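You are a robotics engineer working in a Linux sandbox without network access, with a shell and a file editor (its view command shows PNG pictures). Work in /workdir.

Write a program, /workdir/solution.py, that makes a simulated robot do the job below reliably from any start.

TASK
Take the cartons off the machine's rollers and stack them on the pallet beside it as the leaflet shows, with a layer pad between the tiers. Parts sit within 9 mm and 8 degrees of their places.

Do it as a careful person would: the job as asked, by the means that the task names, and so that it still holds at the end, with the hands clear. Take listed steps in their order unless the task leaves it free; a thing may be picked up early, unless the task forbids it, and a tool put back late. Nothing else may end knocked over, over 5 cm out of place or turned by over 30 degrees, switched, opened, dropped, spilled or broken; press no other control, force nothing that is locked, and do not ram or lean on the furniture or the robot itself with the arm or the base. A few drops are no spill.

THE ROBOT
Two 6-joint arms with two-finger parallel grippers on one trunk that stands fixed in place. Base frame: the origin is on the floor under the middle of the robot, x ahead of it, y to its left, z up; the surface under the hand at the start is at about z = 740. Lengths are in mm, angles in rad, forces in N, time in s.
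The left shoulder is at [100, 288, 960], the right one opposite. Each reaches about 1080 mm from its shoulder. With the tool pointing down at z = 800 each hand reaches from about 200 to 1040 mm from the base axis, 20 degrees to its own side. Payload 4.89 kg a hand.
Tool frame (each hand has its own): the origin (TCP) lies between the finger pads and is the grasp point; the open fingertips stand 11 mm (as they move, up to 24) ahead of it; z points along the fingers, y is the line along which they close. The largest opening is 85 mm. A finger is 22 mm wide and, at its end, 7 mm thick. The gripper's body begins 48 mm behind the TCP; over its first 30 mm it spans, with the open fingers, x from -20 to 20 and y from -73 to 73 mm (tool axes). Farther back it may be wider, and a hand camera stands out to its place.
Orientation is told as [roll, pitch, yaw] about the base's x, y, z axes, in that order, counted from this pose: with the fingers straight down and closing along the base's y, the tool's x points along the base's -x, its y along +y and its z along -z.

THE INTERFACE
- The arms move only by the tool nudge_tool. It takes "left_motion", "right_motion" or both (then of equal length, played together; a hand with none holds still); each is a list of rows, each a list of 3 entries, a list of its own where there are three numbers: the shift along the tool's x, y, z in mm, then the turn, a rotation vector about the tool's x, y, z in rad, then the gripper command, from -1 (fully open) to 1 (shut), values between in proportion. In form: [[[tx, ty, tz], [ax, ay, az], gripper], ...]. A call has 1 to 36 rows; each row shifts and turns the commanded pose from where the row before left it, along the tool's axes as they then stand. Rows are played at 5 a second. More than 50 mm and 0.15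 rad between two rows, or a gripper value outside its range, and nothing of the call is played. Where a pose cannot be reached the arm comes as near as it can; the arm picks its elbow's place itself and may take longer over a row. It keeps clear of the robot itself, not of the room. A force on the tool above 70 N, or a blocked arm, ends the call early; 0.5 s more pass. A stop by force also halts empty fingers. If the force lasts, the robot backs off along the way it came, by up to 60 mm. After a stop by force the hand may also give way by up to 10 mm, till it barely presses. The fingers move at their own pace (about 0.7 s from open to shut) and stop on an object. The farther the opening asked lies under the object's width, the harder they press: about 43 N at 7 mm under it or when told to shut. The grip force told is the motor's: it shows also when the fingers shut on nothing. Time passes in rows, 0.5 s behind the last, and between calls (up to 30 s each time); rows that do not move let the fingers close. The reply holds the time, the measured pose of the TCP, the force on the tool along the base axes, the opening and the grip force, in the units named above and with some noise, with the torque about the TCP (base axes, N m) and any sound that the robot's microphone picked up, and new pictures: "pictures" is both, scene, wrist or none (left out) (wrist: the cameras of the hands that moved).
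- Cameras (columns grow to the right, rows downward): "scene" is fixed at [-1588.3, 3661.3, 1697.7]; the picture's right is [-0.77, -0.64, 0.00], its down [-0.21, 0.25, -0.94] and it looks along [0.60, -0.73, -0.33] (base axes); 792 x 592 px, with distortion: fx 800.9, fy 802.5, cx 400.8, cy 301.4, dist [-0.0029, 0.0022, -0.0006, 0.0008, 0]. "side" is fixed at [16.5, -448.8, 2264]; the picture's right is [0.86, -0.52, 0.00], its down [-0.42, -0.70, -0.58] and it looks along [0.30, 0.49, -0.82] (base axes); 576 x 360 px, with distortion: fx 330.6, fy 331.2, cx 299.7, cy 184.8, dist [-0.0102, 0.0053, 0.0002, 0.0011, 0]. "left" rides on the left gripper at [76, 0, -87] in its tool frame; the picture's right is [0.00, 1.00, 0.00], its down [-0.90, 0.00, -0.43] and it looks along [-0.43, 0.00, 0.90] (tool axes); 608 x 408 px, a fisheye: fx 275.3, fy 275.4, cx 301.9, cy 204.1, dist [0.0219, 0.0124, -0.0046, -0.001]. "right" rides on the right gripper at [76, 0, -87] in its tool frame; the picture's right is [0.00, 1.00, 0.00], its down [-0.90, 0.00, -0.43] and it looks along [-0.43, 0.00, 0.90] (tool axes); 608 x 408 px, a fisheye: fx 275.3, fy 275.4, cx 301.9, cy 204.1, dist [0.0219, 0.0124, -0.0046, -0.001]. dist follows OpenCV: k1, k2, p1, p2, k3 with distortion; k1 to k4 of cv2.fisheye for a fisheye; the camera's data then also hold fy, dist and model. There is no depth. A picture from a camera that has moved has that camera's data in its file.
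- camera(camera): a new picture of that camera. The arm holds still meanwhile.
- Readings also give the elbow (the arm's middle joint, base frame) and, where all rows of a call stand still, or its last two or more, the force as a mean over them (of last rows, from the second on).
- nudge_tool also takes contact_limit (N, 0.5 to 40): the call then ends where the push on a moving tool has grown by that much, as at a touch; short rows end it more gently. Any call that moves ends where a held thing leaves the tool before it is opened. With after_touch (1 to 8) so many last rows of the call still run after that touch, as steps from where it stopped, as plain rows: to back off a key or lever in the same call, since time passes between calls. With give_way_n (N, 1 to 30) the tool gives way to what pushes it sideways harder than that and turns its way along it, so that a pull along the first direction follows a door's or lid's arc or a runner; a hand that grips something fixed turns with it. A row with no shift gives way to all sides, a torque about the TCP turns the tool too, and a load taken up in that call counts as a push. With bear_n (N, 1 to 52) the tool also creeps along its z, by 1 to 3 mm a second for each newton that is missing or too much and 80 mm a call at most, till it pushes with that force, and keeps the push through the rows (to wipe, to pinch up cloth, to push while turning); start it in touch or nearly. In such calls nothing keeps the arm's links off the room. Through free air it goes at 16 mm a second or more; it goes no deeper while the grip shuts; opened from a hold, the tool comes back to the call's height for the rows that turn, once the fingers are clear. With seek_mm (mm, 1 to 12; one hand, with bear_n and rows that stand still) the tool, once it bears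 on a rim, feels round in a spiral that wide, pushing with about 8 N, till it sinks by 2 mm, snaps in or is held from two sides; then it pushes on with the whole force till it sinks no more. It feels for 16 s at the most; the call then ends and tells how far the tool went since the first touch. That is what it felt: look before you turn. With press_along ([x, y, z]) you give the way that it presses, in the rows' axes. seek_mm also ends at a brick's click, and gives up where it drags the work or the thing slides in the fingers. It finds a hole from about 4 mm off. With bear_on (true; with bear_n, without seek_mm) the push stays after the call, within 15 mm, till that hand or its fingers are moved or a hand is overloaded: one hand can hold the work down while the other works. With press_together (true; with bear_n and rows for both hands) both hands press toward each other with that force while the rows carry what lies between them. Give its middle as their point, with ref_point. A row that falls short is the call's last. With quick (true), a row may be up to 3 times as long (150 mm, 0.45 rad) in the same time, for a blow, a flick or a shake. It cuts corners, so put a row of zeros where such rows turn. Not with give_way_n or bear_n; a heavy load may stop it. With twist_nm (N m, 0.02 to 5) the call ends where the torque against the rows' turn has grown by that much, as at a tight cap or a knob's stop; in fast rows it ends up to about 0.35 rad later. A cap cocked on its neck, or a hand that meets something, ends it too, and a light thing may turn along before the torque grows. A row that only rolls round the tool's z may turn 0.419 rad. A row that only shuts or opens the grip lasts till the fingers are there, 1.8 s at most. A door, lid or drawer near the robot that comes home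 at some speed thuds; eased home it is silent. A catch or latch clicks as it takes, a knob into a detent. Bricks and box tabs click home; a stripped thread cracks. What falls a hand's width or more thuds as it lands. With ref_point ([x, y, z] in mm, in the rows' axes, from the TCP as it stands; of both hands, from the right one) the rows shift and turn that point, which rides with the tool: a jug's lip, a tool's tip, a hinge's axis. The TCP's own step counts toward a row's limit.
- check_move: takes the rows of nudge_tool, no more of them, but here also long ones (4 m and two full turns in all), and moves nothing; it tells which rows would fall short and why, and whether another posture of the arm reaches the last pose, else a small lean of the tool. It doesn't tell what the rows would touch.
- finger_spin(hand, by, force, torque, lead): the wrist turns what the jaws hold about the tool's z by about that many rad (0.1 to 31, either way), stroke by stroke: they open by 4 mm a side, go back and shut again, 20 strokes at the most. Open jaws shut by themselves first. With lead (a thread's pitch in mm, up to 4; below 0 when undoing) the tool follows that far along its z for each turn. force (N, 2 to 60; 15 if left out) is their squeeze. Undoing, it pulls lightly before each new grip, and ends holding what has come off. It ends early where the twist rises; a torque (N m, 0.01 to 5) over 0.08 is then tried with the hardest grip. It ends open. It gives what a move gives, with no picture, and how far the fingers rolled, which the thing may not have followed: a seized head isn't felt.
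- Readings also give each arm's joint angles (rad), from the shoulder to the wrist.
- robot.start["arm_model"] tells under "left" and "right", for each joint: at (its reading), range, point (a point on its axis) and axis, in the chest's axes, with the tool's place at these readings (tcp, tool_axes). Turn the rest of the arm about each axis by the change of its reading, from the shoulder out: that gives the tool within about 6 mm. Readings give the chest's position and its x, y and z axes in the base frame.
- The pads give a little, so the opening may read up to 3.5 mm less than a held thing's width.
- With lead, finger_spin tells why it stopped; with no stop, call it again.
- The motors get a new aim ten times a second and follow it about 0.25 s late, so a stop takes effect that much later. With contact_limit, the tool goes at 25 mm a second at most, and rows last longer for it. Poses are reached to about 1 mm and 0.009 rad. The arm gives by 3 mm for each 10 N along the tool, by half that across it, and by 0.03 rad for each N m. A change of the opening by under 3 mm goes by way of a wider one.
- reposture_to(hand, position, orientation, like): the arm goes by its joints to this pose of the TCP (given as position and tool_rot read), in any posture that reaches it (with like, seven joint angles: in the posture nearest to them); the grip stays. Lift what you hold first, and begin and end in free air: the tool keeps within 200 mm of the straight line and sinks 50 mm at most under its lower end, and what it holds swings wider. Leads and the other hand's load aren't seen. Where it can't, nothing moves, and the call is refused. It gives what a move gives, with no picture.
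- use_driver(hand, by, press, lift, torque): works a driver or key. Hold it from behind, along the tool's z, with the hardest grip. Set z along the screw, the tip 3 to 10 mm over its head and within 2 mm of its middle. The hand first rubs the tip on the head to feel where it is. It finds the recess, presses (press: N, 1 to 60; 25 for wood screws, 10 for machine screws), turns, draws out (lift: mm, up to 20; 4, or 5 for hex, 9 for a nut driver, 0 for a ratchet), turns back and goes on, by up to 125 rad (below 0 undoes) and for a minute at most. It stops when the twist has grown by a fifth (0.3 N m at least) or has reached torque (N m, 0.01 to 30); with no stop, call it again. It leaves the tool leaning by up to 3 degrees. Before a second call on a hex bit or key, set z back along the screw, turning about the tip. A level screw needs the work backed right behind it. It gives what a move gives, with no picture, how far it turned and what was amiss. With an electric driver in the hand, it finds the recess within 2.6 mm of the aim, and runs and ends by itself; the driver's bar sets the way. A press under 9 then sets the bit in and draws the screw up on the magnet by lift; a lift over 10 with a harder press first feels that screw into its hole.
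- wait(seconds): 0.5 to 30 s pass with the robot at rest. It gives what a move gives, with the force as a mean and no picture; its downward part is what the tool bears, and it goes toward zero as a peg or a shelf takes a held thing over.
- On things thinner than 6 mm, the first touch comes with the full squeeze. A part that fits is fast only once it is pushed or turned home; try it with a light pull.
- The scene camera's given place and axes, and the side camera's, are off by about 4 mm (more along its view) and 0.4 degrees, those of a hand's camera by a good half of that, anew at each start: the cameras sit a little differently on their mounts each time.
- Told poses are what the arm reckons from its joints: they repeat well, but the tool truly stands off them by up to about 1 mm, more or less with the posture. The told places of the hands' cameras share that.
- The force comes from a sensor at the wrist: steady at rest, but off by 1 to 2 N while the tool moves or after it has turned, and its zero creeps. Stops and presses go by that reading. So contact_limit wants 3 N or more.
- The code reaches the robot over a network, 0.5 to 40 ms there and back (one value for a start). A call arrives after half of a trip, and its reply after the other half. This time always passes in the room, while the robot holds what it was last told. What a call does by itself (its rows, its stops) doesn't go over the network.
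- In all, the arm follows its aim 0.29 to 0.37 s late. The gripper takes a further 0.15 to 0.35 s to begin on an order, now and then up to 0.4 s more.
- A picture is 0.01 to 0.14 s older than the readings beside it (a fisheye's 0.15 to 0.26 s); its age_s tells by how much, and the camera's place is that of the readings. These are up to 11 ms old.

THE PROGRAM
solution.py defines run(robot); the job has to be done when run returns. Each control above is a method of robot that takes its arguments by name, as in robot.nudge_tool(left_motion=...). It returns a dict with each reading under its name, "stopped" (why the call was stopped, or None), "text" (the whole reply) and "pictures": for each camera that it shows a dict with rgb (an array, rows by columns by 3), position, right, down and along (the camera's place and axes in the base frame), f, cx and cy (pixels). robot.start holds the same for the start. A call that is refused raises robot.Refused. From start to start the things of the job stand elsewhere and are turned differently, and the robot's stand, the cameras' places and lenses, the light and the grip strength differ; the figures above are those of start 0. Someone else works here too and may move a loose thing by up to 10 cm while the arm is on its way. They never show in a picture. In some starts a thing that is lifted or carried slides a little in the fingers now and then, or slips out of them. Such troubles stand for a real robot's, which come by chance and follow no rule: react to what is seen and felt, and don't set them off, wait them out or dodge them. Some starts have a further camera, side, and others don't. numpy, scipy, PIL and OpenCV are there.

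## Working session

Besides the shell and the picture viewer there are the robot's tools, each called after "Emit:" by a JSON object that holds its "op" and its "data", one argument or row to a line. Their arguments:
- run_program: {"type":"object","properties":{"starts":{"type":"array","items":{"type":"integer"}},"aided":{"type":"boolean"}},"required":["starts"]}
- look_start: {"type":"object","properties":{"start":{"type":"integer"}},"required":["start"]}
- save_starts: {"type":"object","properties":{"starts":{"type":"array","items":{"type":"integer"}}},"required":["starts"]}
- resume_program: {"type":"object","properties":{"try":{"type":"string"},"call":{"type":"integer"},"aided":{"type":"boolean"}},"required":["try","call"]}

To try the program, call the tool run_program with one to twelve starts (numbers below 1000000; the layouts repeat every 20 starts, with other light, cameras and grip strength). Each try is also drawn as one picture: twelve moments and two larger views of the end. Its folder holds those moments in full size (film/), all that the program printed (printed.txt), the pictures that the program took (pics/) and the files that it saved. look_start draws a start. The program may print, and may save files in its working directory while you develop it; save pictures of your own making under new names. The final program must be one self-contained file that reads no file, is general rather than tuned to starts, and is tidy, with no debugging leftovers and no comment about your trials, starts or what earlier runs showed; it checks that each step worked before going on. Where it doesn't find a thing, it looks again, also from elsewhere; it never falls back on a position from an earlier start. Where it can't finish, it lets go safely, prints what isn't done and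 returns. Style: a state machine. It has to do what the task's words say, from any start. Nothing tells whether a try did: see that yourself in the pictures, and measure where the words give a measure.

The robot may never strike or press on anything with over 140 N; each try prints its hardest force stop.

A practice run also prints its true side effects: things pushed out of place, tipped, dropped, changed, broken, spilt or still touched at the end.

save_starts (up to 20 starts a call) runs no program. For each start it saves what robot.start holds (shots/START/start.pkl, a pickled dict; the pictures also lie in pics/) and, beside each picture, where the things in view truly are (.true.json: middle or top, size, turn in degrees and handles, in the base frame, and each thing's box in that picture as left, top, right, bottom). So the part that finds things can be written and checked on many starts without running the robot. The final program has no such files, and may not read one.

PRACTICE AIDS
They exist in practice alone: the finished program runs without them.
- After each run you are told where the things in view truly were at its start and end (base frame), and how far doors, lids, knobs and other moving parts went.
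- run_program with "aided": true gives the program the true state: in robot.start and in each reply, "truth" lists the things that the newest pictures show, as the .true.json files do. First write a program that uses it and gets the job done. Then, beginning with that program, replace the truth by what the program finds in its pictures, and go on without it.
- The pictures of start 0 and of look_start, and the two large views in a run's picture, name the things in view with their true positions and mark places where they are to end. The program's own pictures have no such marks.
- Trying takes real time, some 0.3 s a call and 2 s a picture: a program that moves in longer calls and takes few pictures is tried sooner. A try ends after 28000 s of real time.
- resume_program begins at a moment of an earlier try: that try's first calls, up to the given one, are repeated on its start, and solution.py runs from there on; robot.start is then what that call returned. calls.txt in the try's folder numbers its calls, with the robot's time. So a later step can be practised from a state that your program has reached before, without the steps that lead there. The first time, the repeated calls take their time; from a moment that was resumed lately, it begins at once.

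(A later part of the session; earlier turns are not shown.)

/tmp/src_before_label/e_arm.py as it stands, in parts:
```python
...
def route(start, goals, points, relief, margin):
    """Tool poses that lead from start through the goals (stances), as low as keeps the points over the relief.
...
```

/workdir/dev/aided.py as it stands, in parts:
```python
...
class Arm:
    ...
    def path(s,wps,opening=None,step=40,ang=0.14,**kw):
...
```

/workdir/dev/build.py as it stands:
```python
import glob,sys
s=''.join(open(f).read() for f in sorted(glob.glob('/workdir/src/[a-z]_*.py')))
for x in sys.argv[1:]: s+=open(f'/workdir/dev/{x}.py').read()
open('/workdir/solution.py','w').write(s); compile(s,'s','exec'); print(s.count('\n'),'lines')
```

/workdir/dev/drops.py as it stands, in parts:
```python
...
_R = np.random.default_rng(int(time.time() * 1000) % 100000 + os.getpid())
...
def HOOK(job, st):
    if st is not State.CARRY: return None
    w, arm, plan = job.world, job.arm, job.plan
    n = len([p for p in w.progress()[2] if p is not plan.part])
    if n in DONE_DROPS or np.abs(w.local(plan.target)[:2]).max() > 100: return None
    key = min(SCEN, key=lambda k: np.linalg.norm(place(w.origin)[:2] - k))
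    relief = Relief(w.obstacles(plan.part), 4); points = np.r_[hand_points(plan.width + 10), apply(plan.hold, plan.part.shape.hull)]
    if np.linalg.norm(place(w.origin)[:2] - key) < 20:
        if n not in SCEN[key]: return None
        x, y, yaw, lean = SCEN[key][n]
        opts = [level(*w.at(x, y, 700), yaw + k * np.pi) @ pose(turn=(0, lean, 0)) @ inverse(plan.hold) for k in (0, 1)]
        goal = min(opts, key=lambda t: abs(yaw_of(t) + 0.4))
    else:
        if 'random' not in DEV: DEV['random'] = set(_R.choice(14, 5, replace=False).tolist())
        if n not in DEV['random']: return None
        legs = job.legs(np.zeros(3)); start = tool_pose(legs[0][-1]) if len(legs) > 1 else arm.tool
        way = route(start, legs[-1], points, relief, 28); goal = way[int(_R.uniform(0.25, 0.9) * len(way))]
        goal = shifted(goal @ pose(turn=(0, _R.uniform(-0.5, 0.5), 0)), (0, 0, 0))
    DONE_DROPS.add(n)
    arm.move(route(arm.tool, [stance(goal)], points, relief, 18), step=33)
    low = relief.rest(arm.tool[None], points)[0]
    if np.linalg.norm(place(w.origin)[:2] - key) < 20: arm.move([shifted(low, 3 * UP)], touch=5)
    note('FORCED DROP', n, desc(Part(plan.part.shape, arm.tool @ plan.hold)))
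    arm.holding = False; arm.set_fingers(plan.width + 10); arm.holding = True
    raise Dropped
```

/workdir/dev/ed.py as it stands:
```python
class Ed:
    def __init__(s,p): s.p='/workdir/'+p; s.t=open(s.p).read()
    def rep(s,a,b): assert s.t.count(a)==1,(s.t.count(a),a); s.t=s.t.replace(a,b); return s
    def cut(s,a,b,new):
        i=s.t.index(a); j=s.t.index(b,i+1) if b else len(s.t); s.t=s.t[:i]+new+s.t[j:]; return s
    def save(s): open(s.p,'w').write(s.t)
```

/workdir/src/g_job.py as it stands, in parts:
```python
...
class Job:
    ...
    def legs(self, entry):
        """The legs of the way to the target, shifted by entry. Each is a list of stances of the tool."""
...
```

View /workdir/leaf5.png

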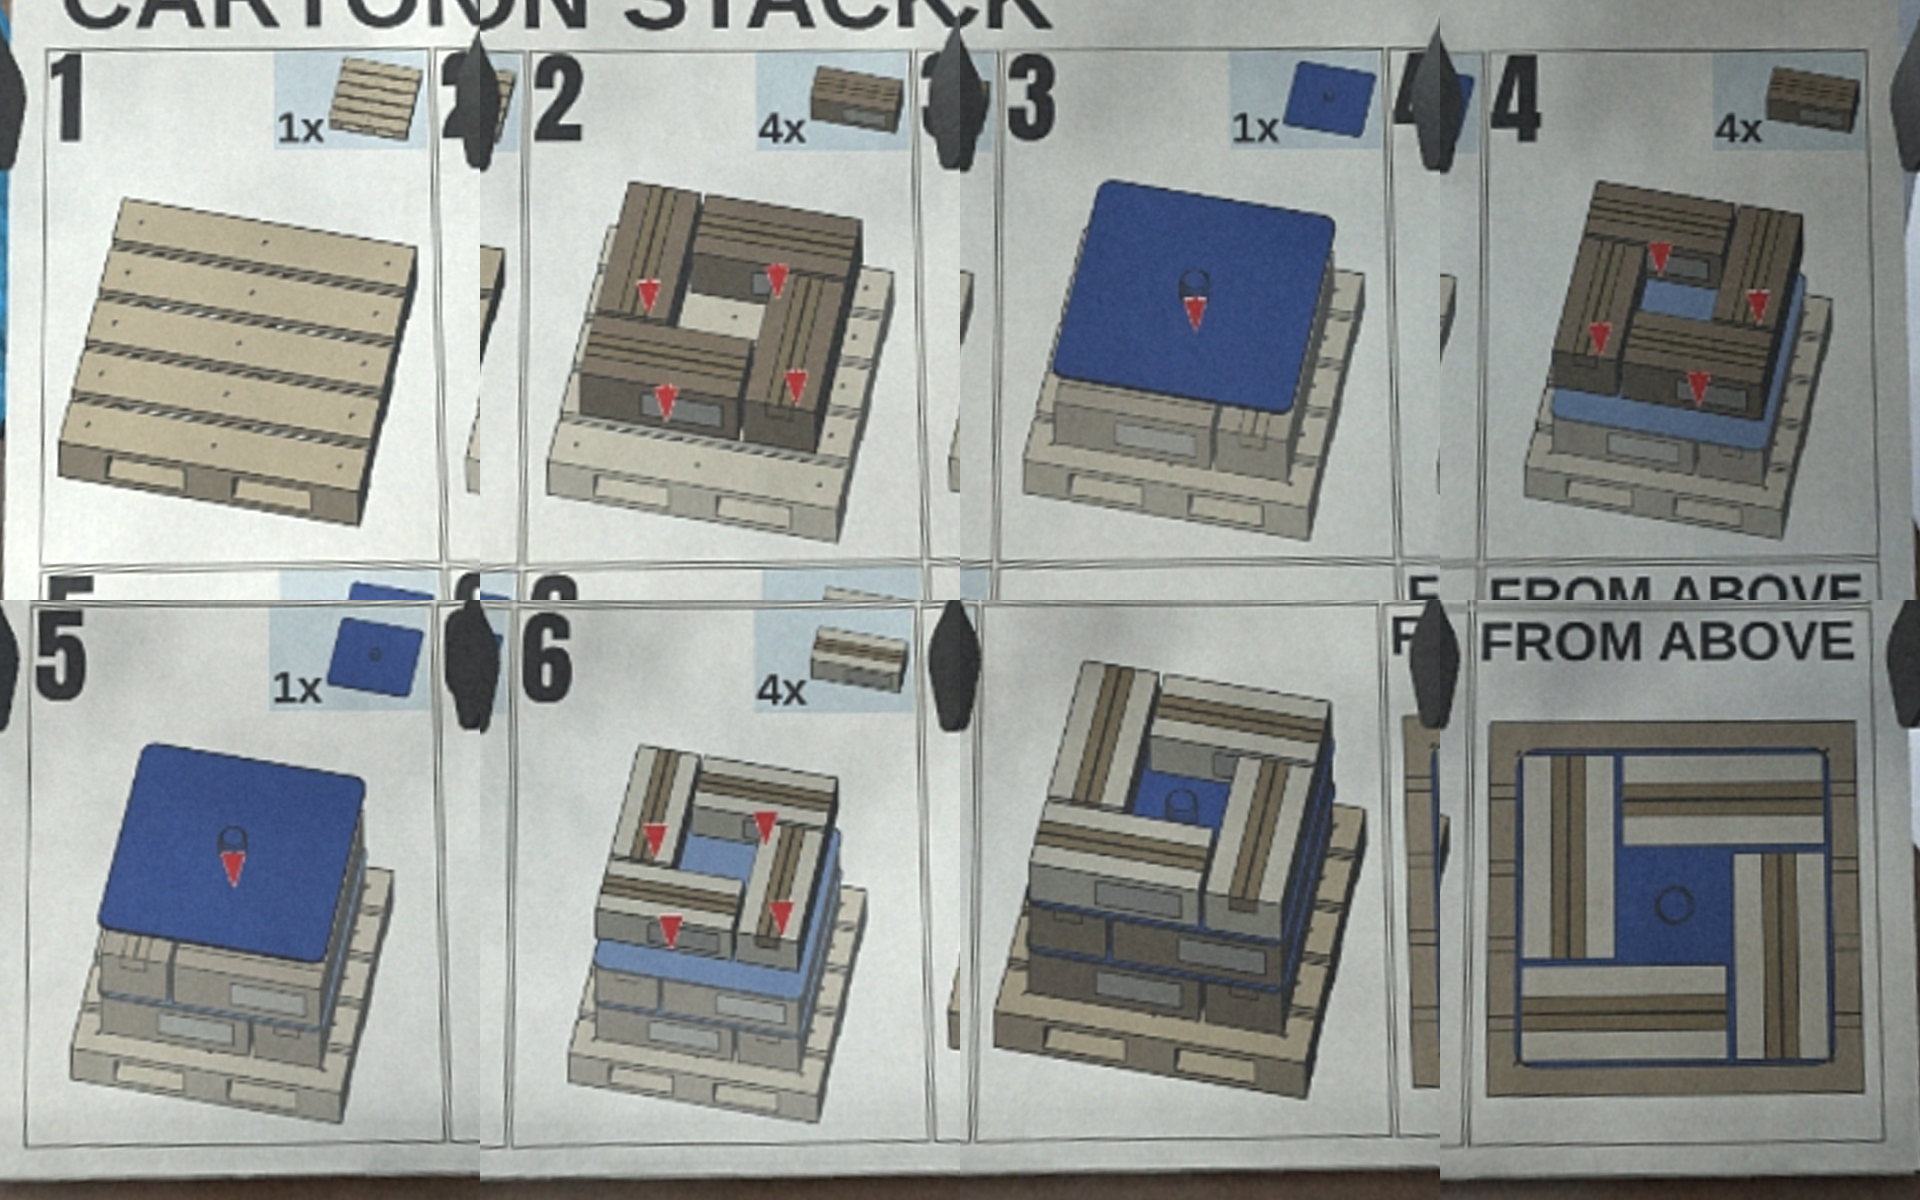

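```bash
cd /workdir; cat > /tmp/e.py <<'EOF'
import sys; sys.path.insert(0,'/workdir/dev')
from ed import Ed
Ed('dev/drops.py').rep("goal = way[int(_R.uniform(0.25, 0.9) * len(way))]","goal = way[int(_R.uniform(0.1, 0.99) * len(way))]\n        if len(legs) > 1 and _R.random() < 0.25:\n            way = route(arm.tool, legs[0], points, relief, 18); goal = way[int(_R.uniform(0.3, 0.99) * len(way))]").save()
EOF
python3 /tmp/e.py; python3 dev/build.py wrap drops
```

```text
1990 lines
```

Emit:
{"op": "run_program", "data": {
  "starts": [177,179,175,174,161,162,163,164,166,172],
  "aided": true
}}

```text
start 177: the program ran to its end; ended at 1127 s after 685 calls; force stops 0; side effects: none; picture: runs/022_start177/film.png
truly, at the start (base frame, mm): small brown carton middle [497.0, 182.0, 816.0], turned 0.0 degrees; small brown carton middle [733.0, 182.0, 816.0], turned 1.0 degrees; small brown carton middle [615.0, 434.0, 816.0], turned 1.0 degrees; small brown carton middle [497.0, 350.0, 816.0], turned 1.0 degrees; layer pad middle [517.0, -396.0, 751.0], turned -175.0 degrees; small brown carton middle [733.0, 434.0, 816.0], turned 1.0 degrees; small brown carton middle [615.0, 350.0, 816.0], turned 1.0 degrees; small brown carton middle [497.0, 266.0, 816.0], turned 1.0 degrees; small brown carton middle [615.0, 266.0, 816.0], turned 0.0 degrees; layer pad middle [777.0, -286.0, 751.0], turned -177.0 degrees; small white carton middle [497.0, 434.0, 812.0], turned 1.0 degrees; small white carton middle [615.0, 182.0, 812.0], turned 1.0 degrees; small white carton middle [733.0, 350.0, 812.0], turned 0.0 degrees; small white carton middle [733.0, 266.0, 812.0], turned -1.0 degrees; small pallet middle [635.0, -32.0, 759.0], turned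 -90.0 degrees
truly, at the end (base frame, mm): small brown carton middle [692.0, -60.0, 802.0], turned -90.0 degrees; small brown carton middle [609.0, -89.0, 802.0], turned 0.0 degrees; small brown carton middle [690.0, -7.0, 853.0], turned -90.0 degrees; small brown carton middle [578.0, -61.0, 853.0], turned -90.0 degrees; layer pad middle [634.0, -32.0, 888.0], turned -180.0 degrees; small brown carton middle [609.0, 25.0, 853.0], turned 0.0 degrees; small brown carton middle [663.0, -90.0, 853.0], turned 1.0 degrees; small brown carton middle [577.0, -7.0, 802.0], turned -90.0 degrees; small brown carton middle [663.0, 25.0, 802.0], turned 0.0 degrees; layer pad middle [634.0, -32.0, 837.0], turned 180.0 degrees; small white carton middle [662.0, 24.0, 900.0], turned 0.0 degrees; small white carton middle [692.0, -59.0, 900.0], turned 90.0 degrees; small white carton middle [578.0, -6.0, 900.0], turned 90.0 degrees; small white carton middle [609.0, -89.0, 900.0], turned 0.0 degrees
 129.6 The brown carton slipped out of the fingers.
 399.6 The brown carton slipped out of the fingers.
 614.6 The brown carton has slid in the fingers.
 701.8 The brown carton has slid in the fingers.
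 704.8 The brown carton has slid in the fingers.
 786.6 The white carton slipped out of the fingers.
 966.4 The white carton slipped out of the fingers.
1121.9 The stack is built.

start 179: the program ran to its end; ended at 1489 s after 786 calls; force stops 0; side effects: none; picture: runs/022_start179/film.png
truly, at the start (base frame, mm): small brown carton middle [397.0, 182.0, 816.0], turned 0.0 degrees; small brown carton middle [633.0, 182.0, 816.0], turned 1.0 degrees; small brown carton middle [515.0, 434.0, 816.0], turned 1.0 degrees; small brown carton middle [397.0, 350.0, 816.0], turned 1.0 degrees; layer pad middle [436.0, -263.0, 751.0], turned 179.0 degrees; small brown carton middle [633.0, 434.0, 816.0], turned 1.0 degrees; small brown carton middle [515.0, 350.0, 816.0], turned 1.0 degrees; small brown carton middle [397.0, 266.0, 816.0], turned 1.0 degrees; small brown carton middle [515.0, 266.0, 816.0], turned 0.0 degrees; layer pad middle [664.0, -320.0, 751.0], turned 85.0 degrees; small white carton middle [397.0, 434.0, 812.0], turned 1.0 degrees; small white carton middle [515.0, 182.0, 812.0], turned 1.0 degrees; small white carton middle [633.0, 350.0, 812.0], turned 0.0 degrees; small white carton middle [633.0, 266.0, 812.0], turned -1.0 degrees; small pallet middle [535.0, -32.0, 759.0], turned -90.0 degrees; leaflet middle [888.0, -236.0, 873.0], turned -91.0 degrees
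truly, at the end (base frame, mm): small brown carton middle [592.0, -61.0, 802.0], turned -90.0 degrees; small brown carton middle [509.0, -90.0, 802.0], turned 0.0 degrees; small brown carton middle [562.0, -90.0, 853.0], turned 0.0 degrees; small brown carton middle [562.0, 25.0, 802.0], turned 0.0 degrees; layer pad middle [536.0, -31.0, 837.0], turned -179.0 degrees; small brown carton middle [592.0, -6.0, 853.0], turned -90.0 degrees; small brown carton middle [477.0, -60.0, 853.0], turned -90.0 degrees; small brown carton middle [511.0, 24.0, 853.0], turned 0.0 degrees; small brown carton middle [478.0, -6.0, 802.0], turned -90.0 degrees; layer pad middle [535.0, -32.0, 888.0], turned 90.0 degrees; small white carton middle [478.0, -6.0, 900.0], turned -90.0 degrees; small white carton middle [592.0, -59.0, 900.0], turned -90.0 degrees; small white carton middle [508.0, -89.0, 900.0], turned 0.0 degrees; small white carton middle [663.0, -33.0, 760.0], turned -90.0 degrees
 139.7 The brown carton touched 7 mm early.
 170.5 The brown carton slipped out of the fingers.
 479.5 The brown carton slipped out of the fingers.
 688.2 The left arm stopped: stopped in row 1 (left hand): the held thing left the tool; the commanded pose is now the measured one
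 794.2 The left arm stopped: stopped in row 1 (left hand): the held thing left the tool; the commanded pose is now the measured one
 903.4 The left arm stopped: stopped in row 3 (left hand): the held thing left the tool; the commanded pose is now the measured one
 904.1 The left arm stopped: the hand did not get to its aim
 906.2 The left arm stopped: the hand did not get to its aim
1145.4 The white carton slipped out of the fingers.
1489.5 Not done, because no white carton can be taken and laid. Of the 14 parts (12 cartons, 2 pads), 13 are in place.

start 175: the program ran to its end; ended at 1320 s after 806 calls; force stops 0; side effects: none; picture: runs/022_start175/film.png
truly, at the start (base frame, mm): small brown carton middle [497.0, 82.0, 816.0], turned 0.0 degrees; small brown carton middle [733.0, 82.0, 816.0], turned 1.0 degrees; small brown carton middle [615.0, 334.0, 816.0], turned 1.0 degrees; small brown carton middle [497.0, 250.0, 816.0], turned 1.0 degrees; layer pad middle [524.0, -452.0, 751.0], turned -99.0 degrees; small brown carton middle [733.0, 334.0, 816.0], turned 1.0 degrees; small brown carton middle [615.0, 250.0, 816.0], turned 1.0 degrees; small brown carton middle [497.0, 166.0, 816.0], turned 1.0 degrees; small brown carton middle [615.0, 166.0, 816.0], turned 0.0 degrees; layer pad middle [726.0, -387.0, 751.0], turned -88.0 degrees; small white carton middle [497.0, 334.0, 812.0], turned 1.0 degrees; small white carton middle [615.0, 82.0, 812.0], turned 1.0 degrees; small white carton middle [733.0, 250.0, 812.0], turned 0.0 degrees; small white carton middle [733.0, 166.0, 812.0], turned -1.0 degrees; small pallet middle [635.0, -132.0, 759.0], turned -90.0 degrees
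truly, at the end (base frame, mm): small brown carton middle [692.0, -107.0, 853.0], turned -90.0 degrees; small brown carton middle [691.0, -160.0, 802.0], turned -90.0 degrees; small brown carton middle [578.0, -160.0, 853.0], turned -90.0 degrees; small brown carton middle [663.0, -76.0, 802.0], turned 0.0 degrees; layer pad middle [635.0, -133.0, 888.0], turned -90.0 degrees; small brown carton middle [663.0, -189.0, 853.0], turned 0.0 degrees; small brown carton middle [610.0, -75.0, 853.0], turned 0.0 degrees; small brown carton middle [609.0, -190.0, 802.0], turned 0.0 degrees; small brown carton middle [577.0, -105.0, 802.0], turned -90.0 degrees; layer pad middle [635.0, -132.0, 837.0], turned -90.0 degrees; small white carton middle [663.0, -76.0, 900.0], turned 0.0 degrees; small white carton middle [691.0, -160.0, 900.0], turned -90.0 degrees; small white carton middle [578.0, -105.0, 900.0], turned -90.0 degrees; small white carton middle [609.0, -190.0, 900.0], turned 0.0 degrees
 106.2 The brown carton slipped out of the fingers.
 253.0 The brown carton touched 4 mm early.
 261.1 The brown carton touched 4 mm early.
 269.2 The brown carton touched 4 mm early.
 277.7 The brown carton touched 4 mm early.
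 283.0 The brown carton has slid in the fingers.
 546.1 The brown carton slipped out of the fingers.
 753.2 The fingers touched something on the way to the brown carton.
 921.1 The pad slipped out of the fingers.
1032.6 The white carton slipped out of the fingers.
1179.1 The fingers touched something on the way to the white carton.
1299.3 The white carton has slid in the fingers.
1315.4 The stack is built.

start 174: the program ran to its end; ended at 1150 s after 745 calls; force stops 0; side effects: none; picture: runs/022_start174/film.png
truly, at the start (base frame, mm): small brown carton middle [597.0, 182.0, 816.0], turned 0.0 degrees; small brown carton middle [833.0, 182.0, 816.0], turned 1.0 degrees; small brown carton middle [715.0, 434.0, 816.0], turned 1.0 degrees; small brown carton middle [597.0, 350.0, 816.0], turned 1.0 degrees; layer pad middle [626.0, -329.0, 751.0], turned -89.0 degrees; small brown carton middle [833.0, 434.0, 816.0], turned 1.0 degrees; small brown carton middle [715.0, 350.0, 816.0], turned 1.0 degrees; small brown carton middle [597.0, 266.0, 816.0], turned 1.0 degrees; small brown carton middle [715.0, 266.0, 816.0], turned 0.0 degrees; layer pad middle [836.0, -261.0, 751.0], turned 163.0 degrees; small white carton middle [597.0, 434.0, 812.0], turned 1.0 degrees; small white carton middle [715.0, 182.0, 812.0], turned 1.0 degrees; small white carton middle [833.0, 350.0, 812.0], turned 0.0 degrees; small white carton middle [833.0, 266.0, 812.0], turned -1.0 degrees; small pallet middle [735.0, -32.0, 759.0], turned -90.0 degrees
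truly, at the end (base frame, mm): small brown carton middle [792.0, -60.0, 802.0], turned -90.0 degrees; small brown carton middle [708.0, -88.0, 802.0], turned 0.0 degrees; small brown carton middle [791.0, -6.0, 853.0], turned -90.0 degrees; small brown carton middle [678.0, -59.0, 853.0], turned -90.0 degrees; layer pad middle [733.0, -31.0, 888.0], turned -90.0 degrees; small brown carton middle [709.0, 25.0, 853.0], turned -180.0 degrees; small brown carton middle [762.0, -89.0, 853.0], turned 0.0 degrees; small brown carton middle [676.0, -5.0, 802.0], turned -91.0 degrees; small brown carton middle [762.0, 26.0, 802.0], turned 0.0 degrees; layer pad middle [733.0, -30.0, 837.0], turned 90.0 degrees; small white carton middle [762.0, 26.0, 900.0], turned 0.0 degrees; small white carton middle [791.0, -59.0, 900.0], turned -90.0 degrees; small white carton middle [677.0, -5.0, 900.0], turned -90.0 degrees; small white carton middle [708.0, -89.0, 900.0], turned 0.0 degrees
 141.1 The brown carton slipped out of the fingers.
 250.5 The brown carton slipped out of the fingers.
 305.3 The brown carton touched 6 mm early.
 313.7 The brown carton touched 6 mm early.
 322.2 The brown carton touched 6 mm early.
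 331.2 The brown carton touched 5 mm early.
 345.3 The left arm stopped: the hand did not get to its aim
 401.0 The brown carton has slid in the fingers.
 436.8 The pad slipped out of the fingers.
 584.3 The brown carton has slid in the fingers.
 621.4 The brown carton slipped out of the fingers.
 830.7 The white carton has slid in the fingers.
 899.0 The white carton slipped out of the fingers.
1003.1 The white carton has slid in the fingers.
1005.7 The white carton has slid in the fingers.
1144.8 The stack is built.

start 161: the program ran to its end; ended at 921 s after 609 calls; force stops 0; side effects: none; picture: runs/022_start161/film.png
truly, at the start (base frame, mm): small brown carton middle [447.0, 182.0, 816.0], turned 0.0 degrees; small brown carton middle [683.0, 182.0, 816.0], turned 1.0 degrees; small brown carton middle [565.0, 434.0, 816.0], turned 1.0 degrees; small brown carton middle [447.0, 350.0, 816.0], turned 1.0 degrees; layer pad middle [481.0, -286.0, 751.0], turned 82.0 degrees; small brown carton middle [683.0, 434.0, 816.0], turned 1.0 degrees; small brown carton middle [565.0, 350.0, 816.0], turned 1.0 degrees; small brown carton middle [447.0, 266.0, 816.0], turned 1.0 degrees; small brown carton middle [565.0, 266.0, 816.0], turned 0.0 degrees; layer pad middle [680.0, -305.0, 751.0], turned -90.0 degrees; small white carton middle [447.0, 434.0, 812.0], turned 1.0 degrees; small white carton middle [565.0, 182.0, 812.0], turned 1.0 degrees; small white carton middle [683.0, 350.0, 812.0], turned 0.0 degrees; small white carton middle [683.0, 266.0, 812.0], turned -1.0 degrees; small pallet middle [585.0, -32.0, 759.0], turned -90.0 degrees; leaflet middle [897.0, -317.0, 873.0], turned -87.0 degrees
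truly, at the end (base frame, mm): small brown carton middle [641.0, -60.0, 802.0], turned -90.0 degrees; small brown carton middle [558.0, -89.0, 802.0], turned 0.0 degrees; small brown carton middle [641.0, -6.0, 853.0], turned -90.0 degrees; small brown carton middle [528.0, -60.0, 853.0], turned -90.0 degrees; layer pad middle [585.0, -33.0, 837.0], turned 90.0 degrees; small brown carton middle [559.0, 25.0, 853.0], turned 0.0 degrees; small brown carton middle [612.0, -89.0, 853.0], turned 1.0 degrees; small brown carton middle [529.0, -7.0, 802.0], turned -90.0 degrees; small brown carton middle [612.0, 25.0, 802.0], turned 0.0 degrees; layer pad middle [585.0, -32.0, 888.0], turned -90.0 degrees; small white carton middle [613.0, 26.0, 900.0], turned 0.0 degrees; small white carton middle [642.0, -60.0, 900.0], turned -90.0 degrees; small white carton middle [528.0, -5.0, 900.0], turned 90.0 degrees; small white carton middle [558.0, -89.0, 900.0], turned 0.0 degrees
 167.3 The brown carton slipped out of the fingers.
 243.8 The brown carton has slid in the fingers.
 289.9 The pad slipped out of the fingers.
 440.4 The brown carton has slid in the fingers.
 476.9 The brown carton has slid in the fingers.
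 522.9 The pad slipped out of the fingers.
 637.5 The white carton slipped out of the fingers.
 685.0 The white carton has slid in the fingers.
 716.7 The white carton slipped out of the fingers.
 782.0 The left arm stopped: the hand did not get to its aim
 785.7 The left arm stopped: the hand did not get to its aim
 862.9 The white carton has slid in the fingers.
 916.5 The stack is built.

start 162: the program ran to its end; ended at 826 s after 534 calls; force stops 0; side effects: none; picture: runs/022_start162/film.png
truly, at the start (base frame, mm): small brown carton middle [547.0, 182.0, 816.0], turned 0.0 degrees; small brown carton middle [783.0, 182.0, 816.0], turned 1.0 degrees; small brown carton middle [665.0, 434.0, 816.0], turned 1.0 degrees; small brown carton middle [547.0, 350.0, 816.0], turned 1.0 degrees; layer pad middle [554.0, -265.0, 751.0], turned 89.0 degrees; small brown carton middle [783.0, 434.0, 816.0], turned 1.0 degrees; small brown carton middle [665.0, 350.0, 816.0], turned 1.0 degrees; small brown carton middle [547.0, 266.0, 816.0], turned 1.0 degrees; small brown carton middle [665.0, 266.0, 816.0], turned 0.0 degrees; layer pad middle [760.0, -340.0, 751.0], turned -86.0 degrees; small white carton middle [547.0, 434.0, 812.0], turned 1.0 degrees; small white carton middle [665.0, 182.0, 812.0], turned 1.0 degrees; small white carton middle [783.0, 350.0, 812.0], turned 0.0 degrees; small white carton middle [783.0, 266.0, 812.0], turned -1.0 degrees; small pallet middle [685.0, -32.0, 759.0], turned -90.0 degrees
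truly, at the end (base frame, mm): small brown carton middle [741.0, -60.0, 802.0], turned -90.0 degrees; small brown carton middle [659.0, -89.0, 802.0], turned 0.0 degrees; small brown carton middle [742.0, -7.0, 853.0], turned -90.0 degrees; small brown carton middle [629.0, -61.0, 853.0], turned -90.0 degrees; layer pad middle [685.0, -33.0, 837.0], turned 90.0 degrees; small brown carton middle [658.0, 24.0, 853.0], turned 0.0 degrees; small brown carton middle [713.0, -89.0, 853.0], turned 0.0 degrees; small brown carton middle [629.0, -6.0, 802.0], turned -90.0 degrees; small brown carton middle [712.0, 24.0, 802.0], turned 0.0 degrees; layer pad middle [685.0, -32.0, 888.0], turned -90.0 degrees; small white carton middle [712.0, 24.0, 900.0], turned 0.0 degrees; small white carton middle [742.0, -60.0, 900.0], turned -90.0 degrees; small white carton middle [628.0, -6.0, 900.0], turned 90.0 degrees; small white carton middle [658.0, -89.0, 900.0], turned 0.0 degrees
 140.4 The brown carton has slid in the fingers.
 307.3 The brown carton slipped out of the fingers.
 366.9 The brown carton has slid in the fingers.
 398.7 The brown carton slipped out of the fingers.
 448.7 The brown carton has slid in the fingers.
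 484.6 The brown carton slipped out of the fingers.
 568.3 The pad slipped out of the fingers.
 718.9 The white carton slipped out of the fingers.
 821.5 The stack is built.

start 163: the program ran to its end; ended at 887 s after 547 calls; force stops 0; side effects: none; picture: runs/022_start163/film.png
truly, at the start (base frame, mm): small brown carton middle [447.0, 82.0, 816.0], turned 0.0 degrees; small brown carton middle [683.0, 82.0, 816.0], turned 1.0 degrees; small brown carton middle [565.0, 334.0, 816.0], turned 1.0 degrees; small brown carton middle [447.0, 250.0, 816.0], turned 1.0 degrees; layer pad middle [467.0, -441.0, 751.0], turned 64.0 degrees; small brown carton middle [683.0, 334.0, 816.0], turned 1.0 degrees; small brown carton middle [565.0, 250.0, 816.0], turned 1.0 degrees; small brown carton middle [447.0, 166.0, 816.0], turned 1.0 degrees; small brown carton middle [565.0, 166.0, 816.0], turned 0.0 degrees; layer pad middle [690.0, -389.0, 751.0], turned -91.0 degrees; small white carton middle [447.0, 334.0, 812.0], turned 1.0 degrees; small white carton middle [565.0, 82.0, 812.0], turned 1.0 degrees; small white carton middle [683.0, 250.0, 812.0], turned 0.0 degrees; small white carton middle [683.0, 166.0, 812.0], turned -1.0 degrees; small pallet middle [585.0, -132.0, 759.0], turned -90.0 degrees; leaflet middle [916.0, -424.0, 873.0], turned -97.0 degrees
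truly, at the end (base frame, mm): small brown carton middle [641.0, -159.0, 802.0], turned -90.0 degrees; small brown carton middle [559.0, -190.0, 802.0], turned 0.0 degrees; small brown carton middle [641.0, -105.0, 853.0], turned -90.0 degrees; small brown carton middle [527.0, -160.0, 853.0], turned 90.0 degrees; layer pad middle [584.0, -130.0, 888.0], turned 90.0 degrees; small brown carton middle [559.0, -75.0, 853.0], turned 0.0 degrees; small brown carton middle [613.0, -192.0, 853.0], turned -1.0 degrees; small brown carton middle [529.0, -106.0, 802.0], turned 90.0 degrees; small brown carton middle [613.0, -76.0, 802.0], turned 0.0 degrees; layer pad middle [584.0, -133.0, 837.0], turned -89.0 degrees; small white carton middle [612.0, -75.0, 900.0], turned 0.0 degrees; small white carton middle [642.0, -160.0, 900.0], turned -90.0 degrees; small white carton middle [528.0, -105.0, 900.0], turned -90.0 degrees; small white carton middle [558.0, -190.0, 900.0], turned 0.0 degrees
 144.5 The brown carton has slid in the fingers.
 175.4 The brown carton slipped out of the fingers.
 341.2 The brown carton slipped out of the fingers.
 477.5 The brown carton slipped out of the fingers.
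 543.6 The fingers touched something on the way to the brown carton.
 701.1 The white carton slipped out of the fingers.
 783.0 The white carton slipped out of the fingers.
 882.2 The stack is built.

start 164: the program ran to its end; ended at 2840 s after 2454 calls; force stops 0; side effects: none; picture: runs/022_start164/film.png
truly, at the start (base frame, mm): small brown carton middle [597.0, 82.0, 816.0], turned 0.0 degrees; small brown carton middle [833.0, 82.0, 816.0], turned 1.0 degrees; small brown carton middle [715.0, 334.0, 816.0], turned 1.0 degrees; small brown carton middle [597.0, 250.0, 816.0], turned 1.0 degrees; layer pad middle [650.0, -427.0, 751.0], turned -92.0 degrees; small brown carton middle [833.0, 334.0, 816.0], turned 1.0 degrees; small brown carton middle [715.0, 250.0, 816.0], turned 1.0 degrees; small brown carton middle [597.0, 166.0, 816.0], turned 1.0 degrees; small brown carton middle [715.0, 166.0, 816.0], turned 0.0 degrees; layer pad middle [868.0, -377.0, 751.0], turned 90.0 degrees; small white carton middle [597.0, 334.0, 812.0], turned 1.0 degrees; small white carton middle [715.0, 82.0, 812.0], turned 1.0 degrees; small white carton middle [833.0, 250.0, 812.0], turned 0.0 degrees; small white carton middle [833.0, 166.0, 812.0], turned -1.0 degrees; small pallet middle [735.0, -132.0, 759.0], turned -90.0 degrees
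truly, at the end (base frame, mm): small brown carton middle [791.0, -158.0, 802.0], turned -90.0 degrees; small brown carton middle [707.0, -189.0, 802.0], turned 0.0 degrees; small brown carton middle [715.0, 334.0, 816.0], turned 1.0 degrees; small brown carton middle [597.0, 250.0, 816.0], turned 1.0 degrees; layer pad middle [676.0, -480.0, 751.0], turned -90.0 degrees; small brown carton middle [833.0, 334.0, 816.0], turned 1.0 degrees; small brown carton middle [715.0, 250.0, 816.0], turned 1.0 degrees; small brown carton middle [676.0, -105.0, 802.0], turned -90.0 degrees; small brown carton middle [761.0, -75.0, 802.0], turned 0.0 degrees; layer pad middle [788.0, -283.0, 795.0], turned 90.0 degrees; small white carton middle [597.0, 334.0, 812.0], turned 1.0 degrees; small white carton middle [715.0, 82.0, 812.0], turned 1.0 degrees; small white carton middle [833.0, 250.0, 812.0], turned 0.0 degrees; small white carton middle [833.0, 166.0, 812.0], turned -1.0 degrees
 201.1 The brown carton slipped out of the fingers.
 292.0 The pad slipped out of the fingers.
2831.8 Not done, because it took too many attempts. Of the 14 parts (12 cartons, 2 pads), 4 are in place.

start 166: the program ran to its end; ended at 3069 s after 2542 calls; force stops 0; side effects: none; picture: runs/022_start166/film.png
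truly, at the start (base frame, mm): small brown carton middle [447.0, 132.0, 816.0], turned 0.0 degrees; small brown carton middle [683.0, 132.0, 816.0], turned 1.0 degrees; small brown carton middle [565.0, 384.0, 816.0], turned 1.0 degrees; small brown carton middle [447.0, 300.0, 816.0], turned 1.0 degrees; layer pad middle [460.0, -401.0, 751.0], turned -90.0 degrees; small brown carton middle [683.0, 384.0, 816.0], turned 1.0 degrees; small brown carton middle [565.0, 300.0, 816.0], turned 1.0 degrees; small brown carton middle [447.0, 216.0, 816.0], turned 1.0 degrees; small brown carton middle [565.0, 216.0, 816.0], turned 0.0 degrees; layer pad middle [668.0, -387.0, 751.0], turned -79.0 degrees; small white carton middle [447.0, 384.0, 812.0], turned 1.0 degrees; small white carton middle [565.0, 132.0, 812.0], turned 1.0 degrees; small white carton middle [683.0, 300.0, 812.0], turned 0.0 degrees; small white carton middle [683.0, 216.0, 812.0], turned -1.0 degrees; small pallet middle [585.0, -82.0, 759.0], turned -90.0 degrees
truly, at the end (base frame, mm): small brown carton middle [642.0, -110.0, 802.0], turned -90.0 degrees; small brown carton middle [558.0, -139.0, 802.0], turned 0.0 degrees; small brown carton middle [643.0, -57.0, 853.0], turned -91.0 degrees; small brown carton middle [528.0, -110.0, 853.0], turned -90.0 degrees; layer pad middle [585.0, -83.0, 837.0], turned -90.0 degrees; small brown carton middle [559.0, -26.0, 853.0], turned 1.0 degrees; small brown carton middle [612.0, -140.0, 853.0], turned 180.0 degrees; small brown carton middle [527.0, -56.0, 802.0], turned -90.0 degrees; small brown carton middle [613.0, -25.0, 802.0], turned 0.0 degrees; layer pad middle [645.0, -344.0, 751.0], turned -90.0 degrees; small white carton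 middle [447.0, 384.0, 812.0], turned 1.0 degrees; small white carton middle [565.0, 132.0, 812.0], turned 1.0 degrees; small white carton middle [683.0, 300.0, 812.0], turned 0.0 degrees; small white carton middle [682.0, 216.0, 812.0], turned -1.0 degrees
 201.9 The brown carton slipped out of the fingers.
 292.8 The pad slipped out of the fingers.
 402.4 The brown carton slipped out of the fingers.
 524.3 The brown carton slipped out of the fingers.
3061.2 Not done, because it took too many attempts. Of the 14 parts (12 cartons, 2 pads), 9 are in place.

start 172: the program ran to its end; ended at 948 s after 625 calls; force stops 0; side effects: none; picture: runs/022_start172/film.png
truly, at the start (base frame, mm): small brown carton middle [447.0, 232.0, 816.0], turned 0.0 degrees; small brown carton middle [683.0, 232.0, 816.0], turned 1.0 degrees; small brown carton middle [565.0, 484.0, 816.0], turned 1.0 degrees; small brown carton middle [447.0, 400.0, 816.0], turned 1.0 degrees; layer pad middle [470.0, -325.0, 751.0], turned 6.0 degrees; small brown carton middle [683.0, 484.0, 816.0], turned 1.0 degrees; small brown carton middle [565.0, 400.0, 816.0], turned 1.0 degrees; small brown carton middle [447.0, 316.0, 816.0], turned 1.0 degrees; small brown carton middle [565.0, 316.0, 816.0], turned 0.0 degrees; layer pad middle [674.0, -265.0, 751.0], turned -86.0 degrees; small white carton middle [447.0, 484.0, 812.0], turned 1.0 degrees; small white carton middle [565.0, 232.0, 812.0], turned 1.0 degrees; small white carton middle [683.0, 400.0, 812.0], turned 0.0 degrees; small white carton middle [683.0, 316.0, 812.0], turned -1.0 degrees; small pallet middle [585.0, 18.0, 759.0], turned -90.0 degrees
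truly, at the end (base frame, mm): small brown carton middle [642.0, -10.0, 802.0], turned -90.0 degrees; small brown carton middle [558.0, -41.0, 802.0], turned 0.0 degrees; small brown carton middle [642.0, 44.0, 853.0], turned -90.0 degrees; small brown carton middle [528.0, -10.0, 853.0], turned -90.0 degrees; layer pad middle [584.0, 17.0, 837.0], turned 0.0 degrees; small brown carton middle [557.0, 74.0, 853.0], turned 0.0 degrees; small brown carton middle [612.0, -40.0, 853.0], turned 0.0 degrees; small brown carton middle [527.0, 47.0, 802.0], turned -90.0 degrees; small brown carton middle [612.0, 75.0, 802.0], turned 0.0 degrees; layer pad middle [584.0, 18.0, 888.0], turned -90.0 degrees; small white carton middle [611.0, 74.0, 900.0], turned 0.0 degrees; small white carton middle [641.0, -10.0, 900.0], turned -90.0 degrees; small white carton middle [527.0, 45.0, 900.0], turned -90.0 degrees; small white carton middle [557.0, -40.0, 900.0], turned 0.0 degrees
 100.0 The brown carton slipped out of the fingers.
 174.6 The brown carton slipped out of the fingers.
 249.2 The brown carton slipped out of the fingers.
 307.0 The brown carton has slid in the fingers.
 314.2 The brown carton touched 30 mm early.
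 323.4 The brown carton touched 30 mm early.
 328.5 The brown carton has slid in the fingers.
 337.9 The brown carton touched 6 mm early.
 403.4 The brown carton has slid in the fingers.
 473.1 The fingers did not close on the pad.
 579.6 The brown carton slipped out of the fingers.
 700.5 The brown carton has slid in the fingers.
 770.9 The white carton slipped out of the fingers.
 943.0 The stack is built.
```

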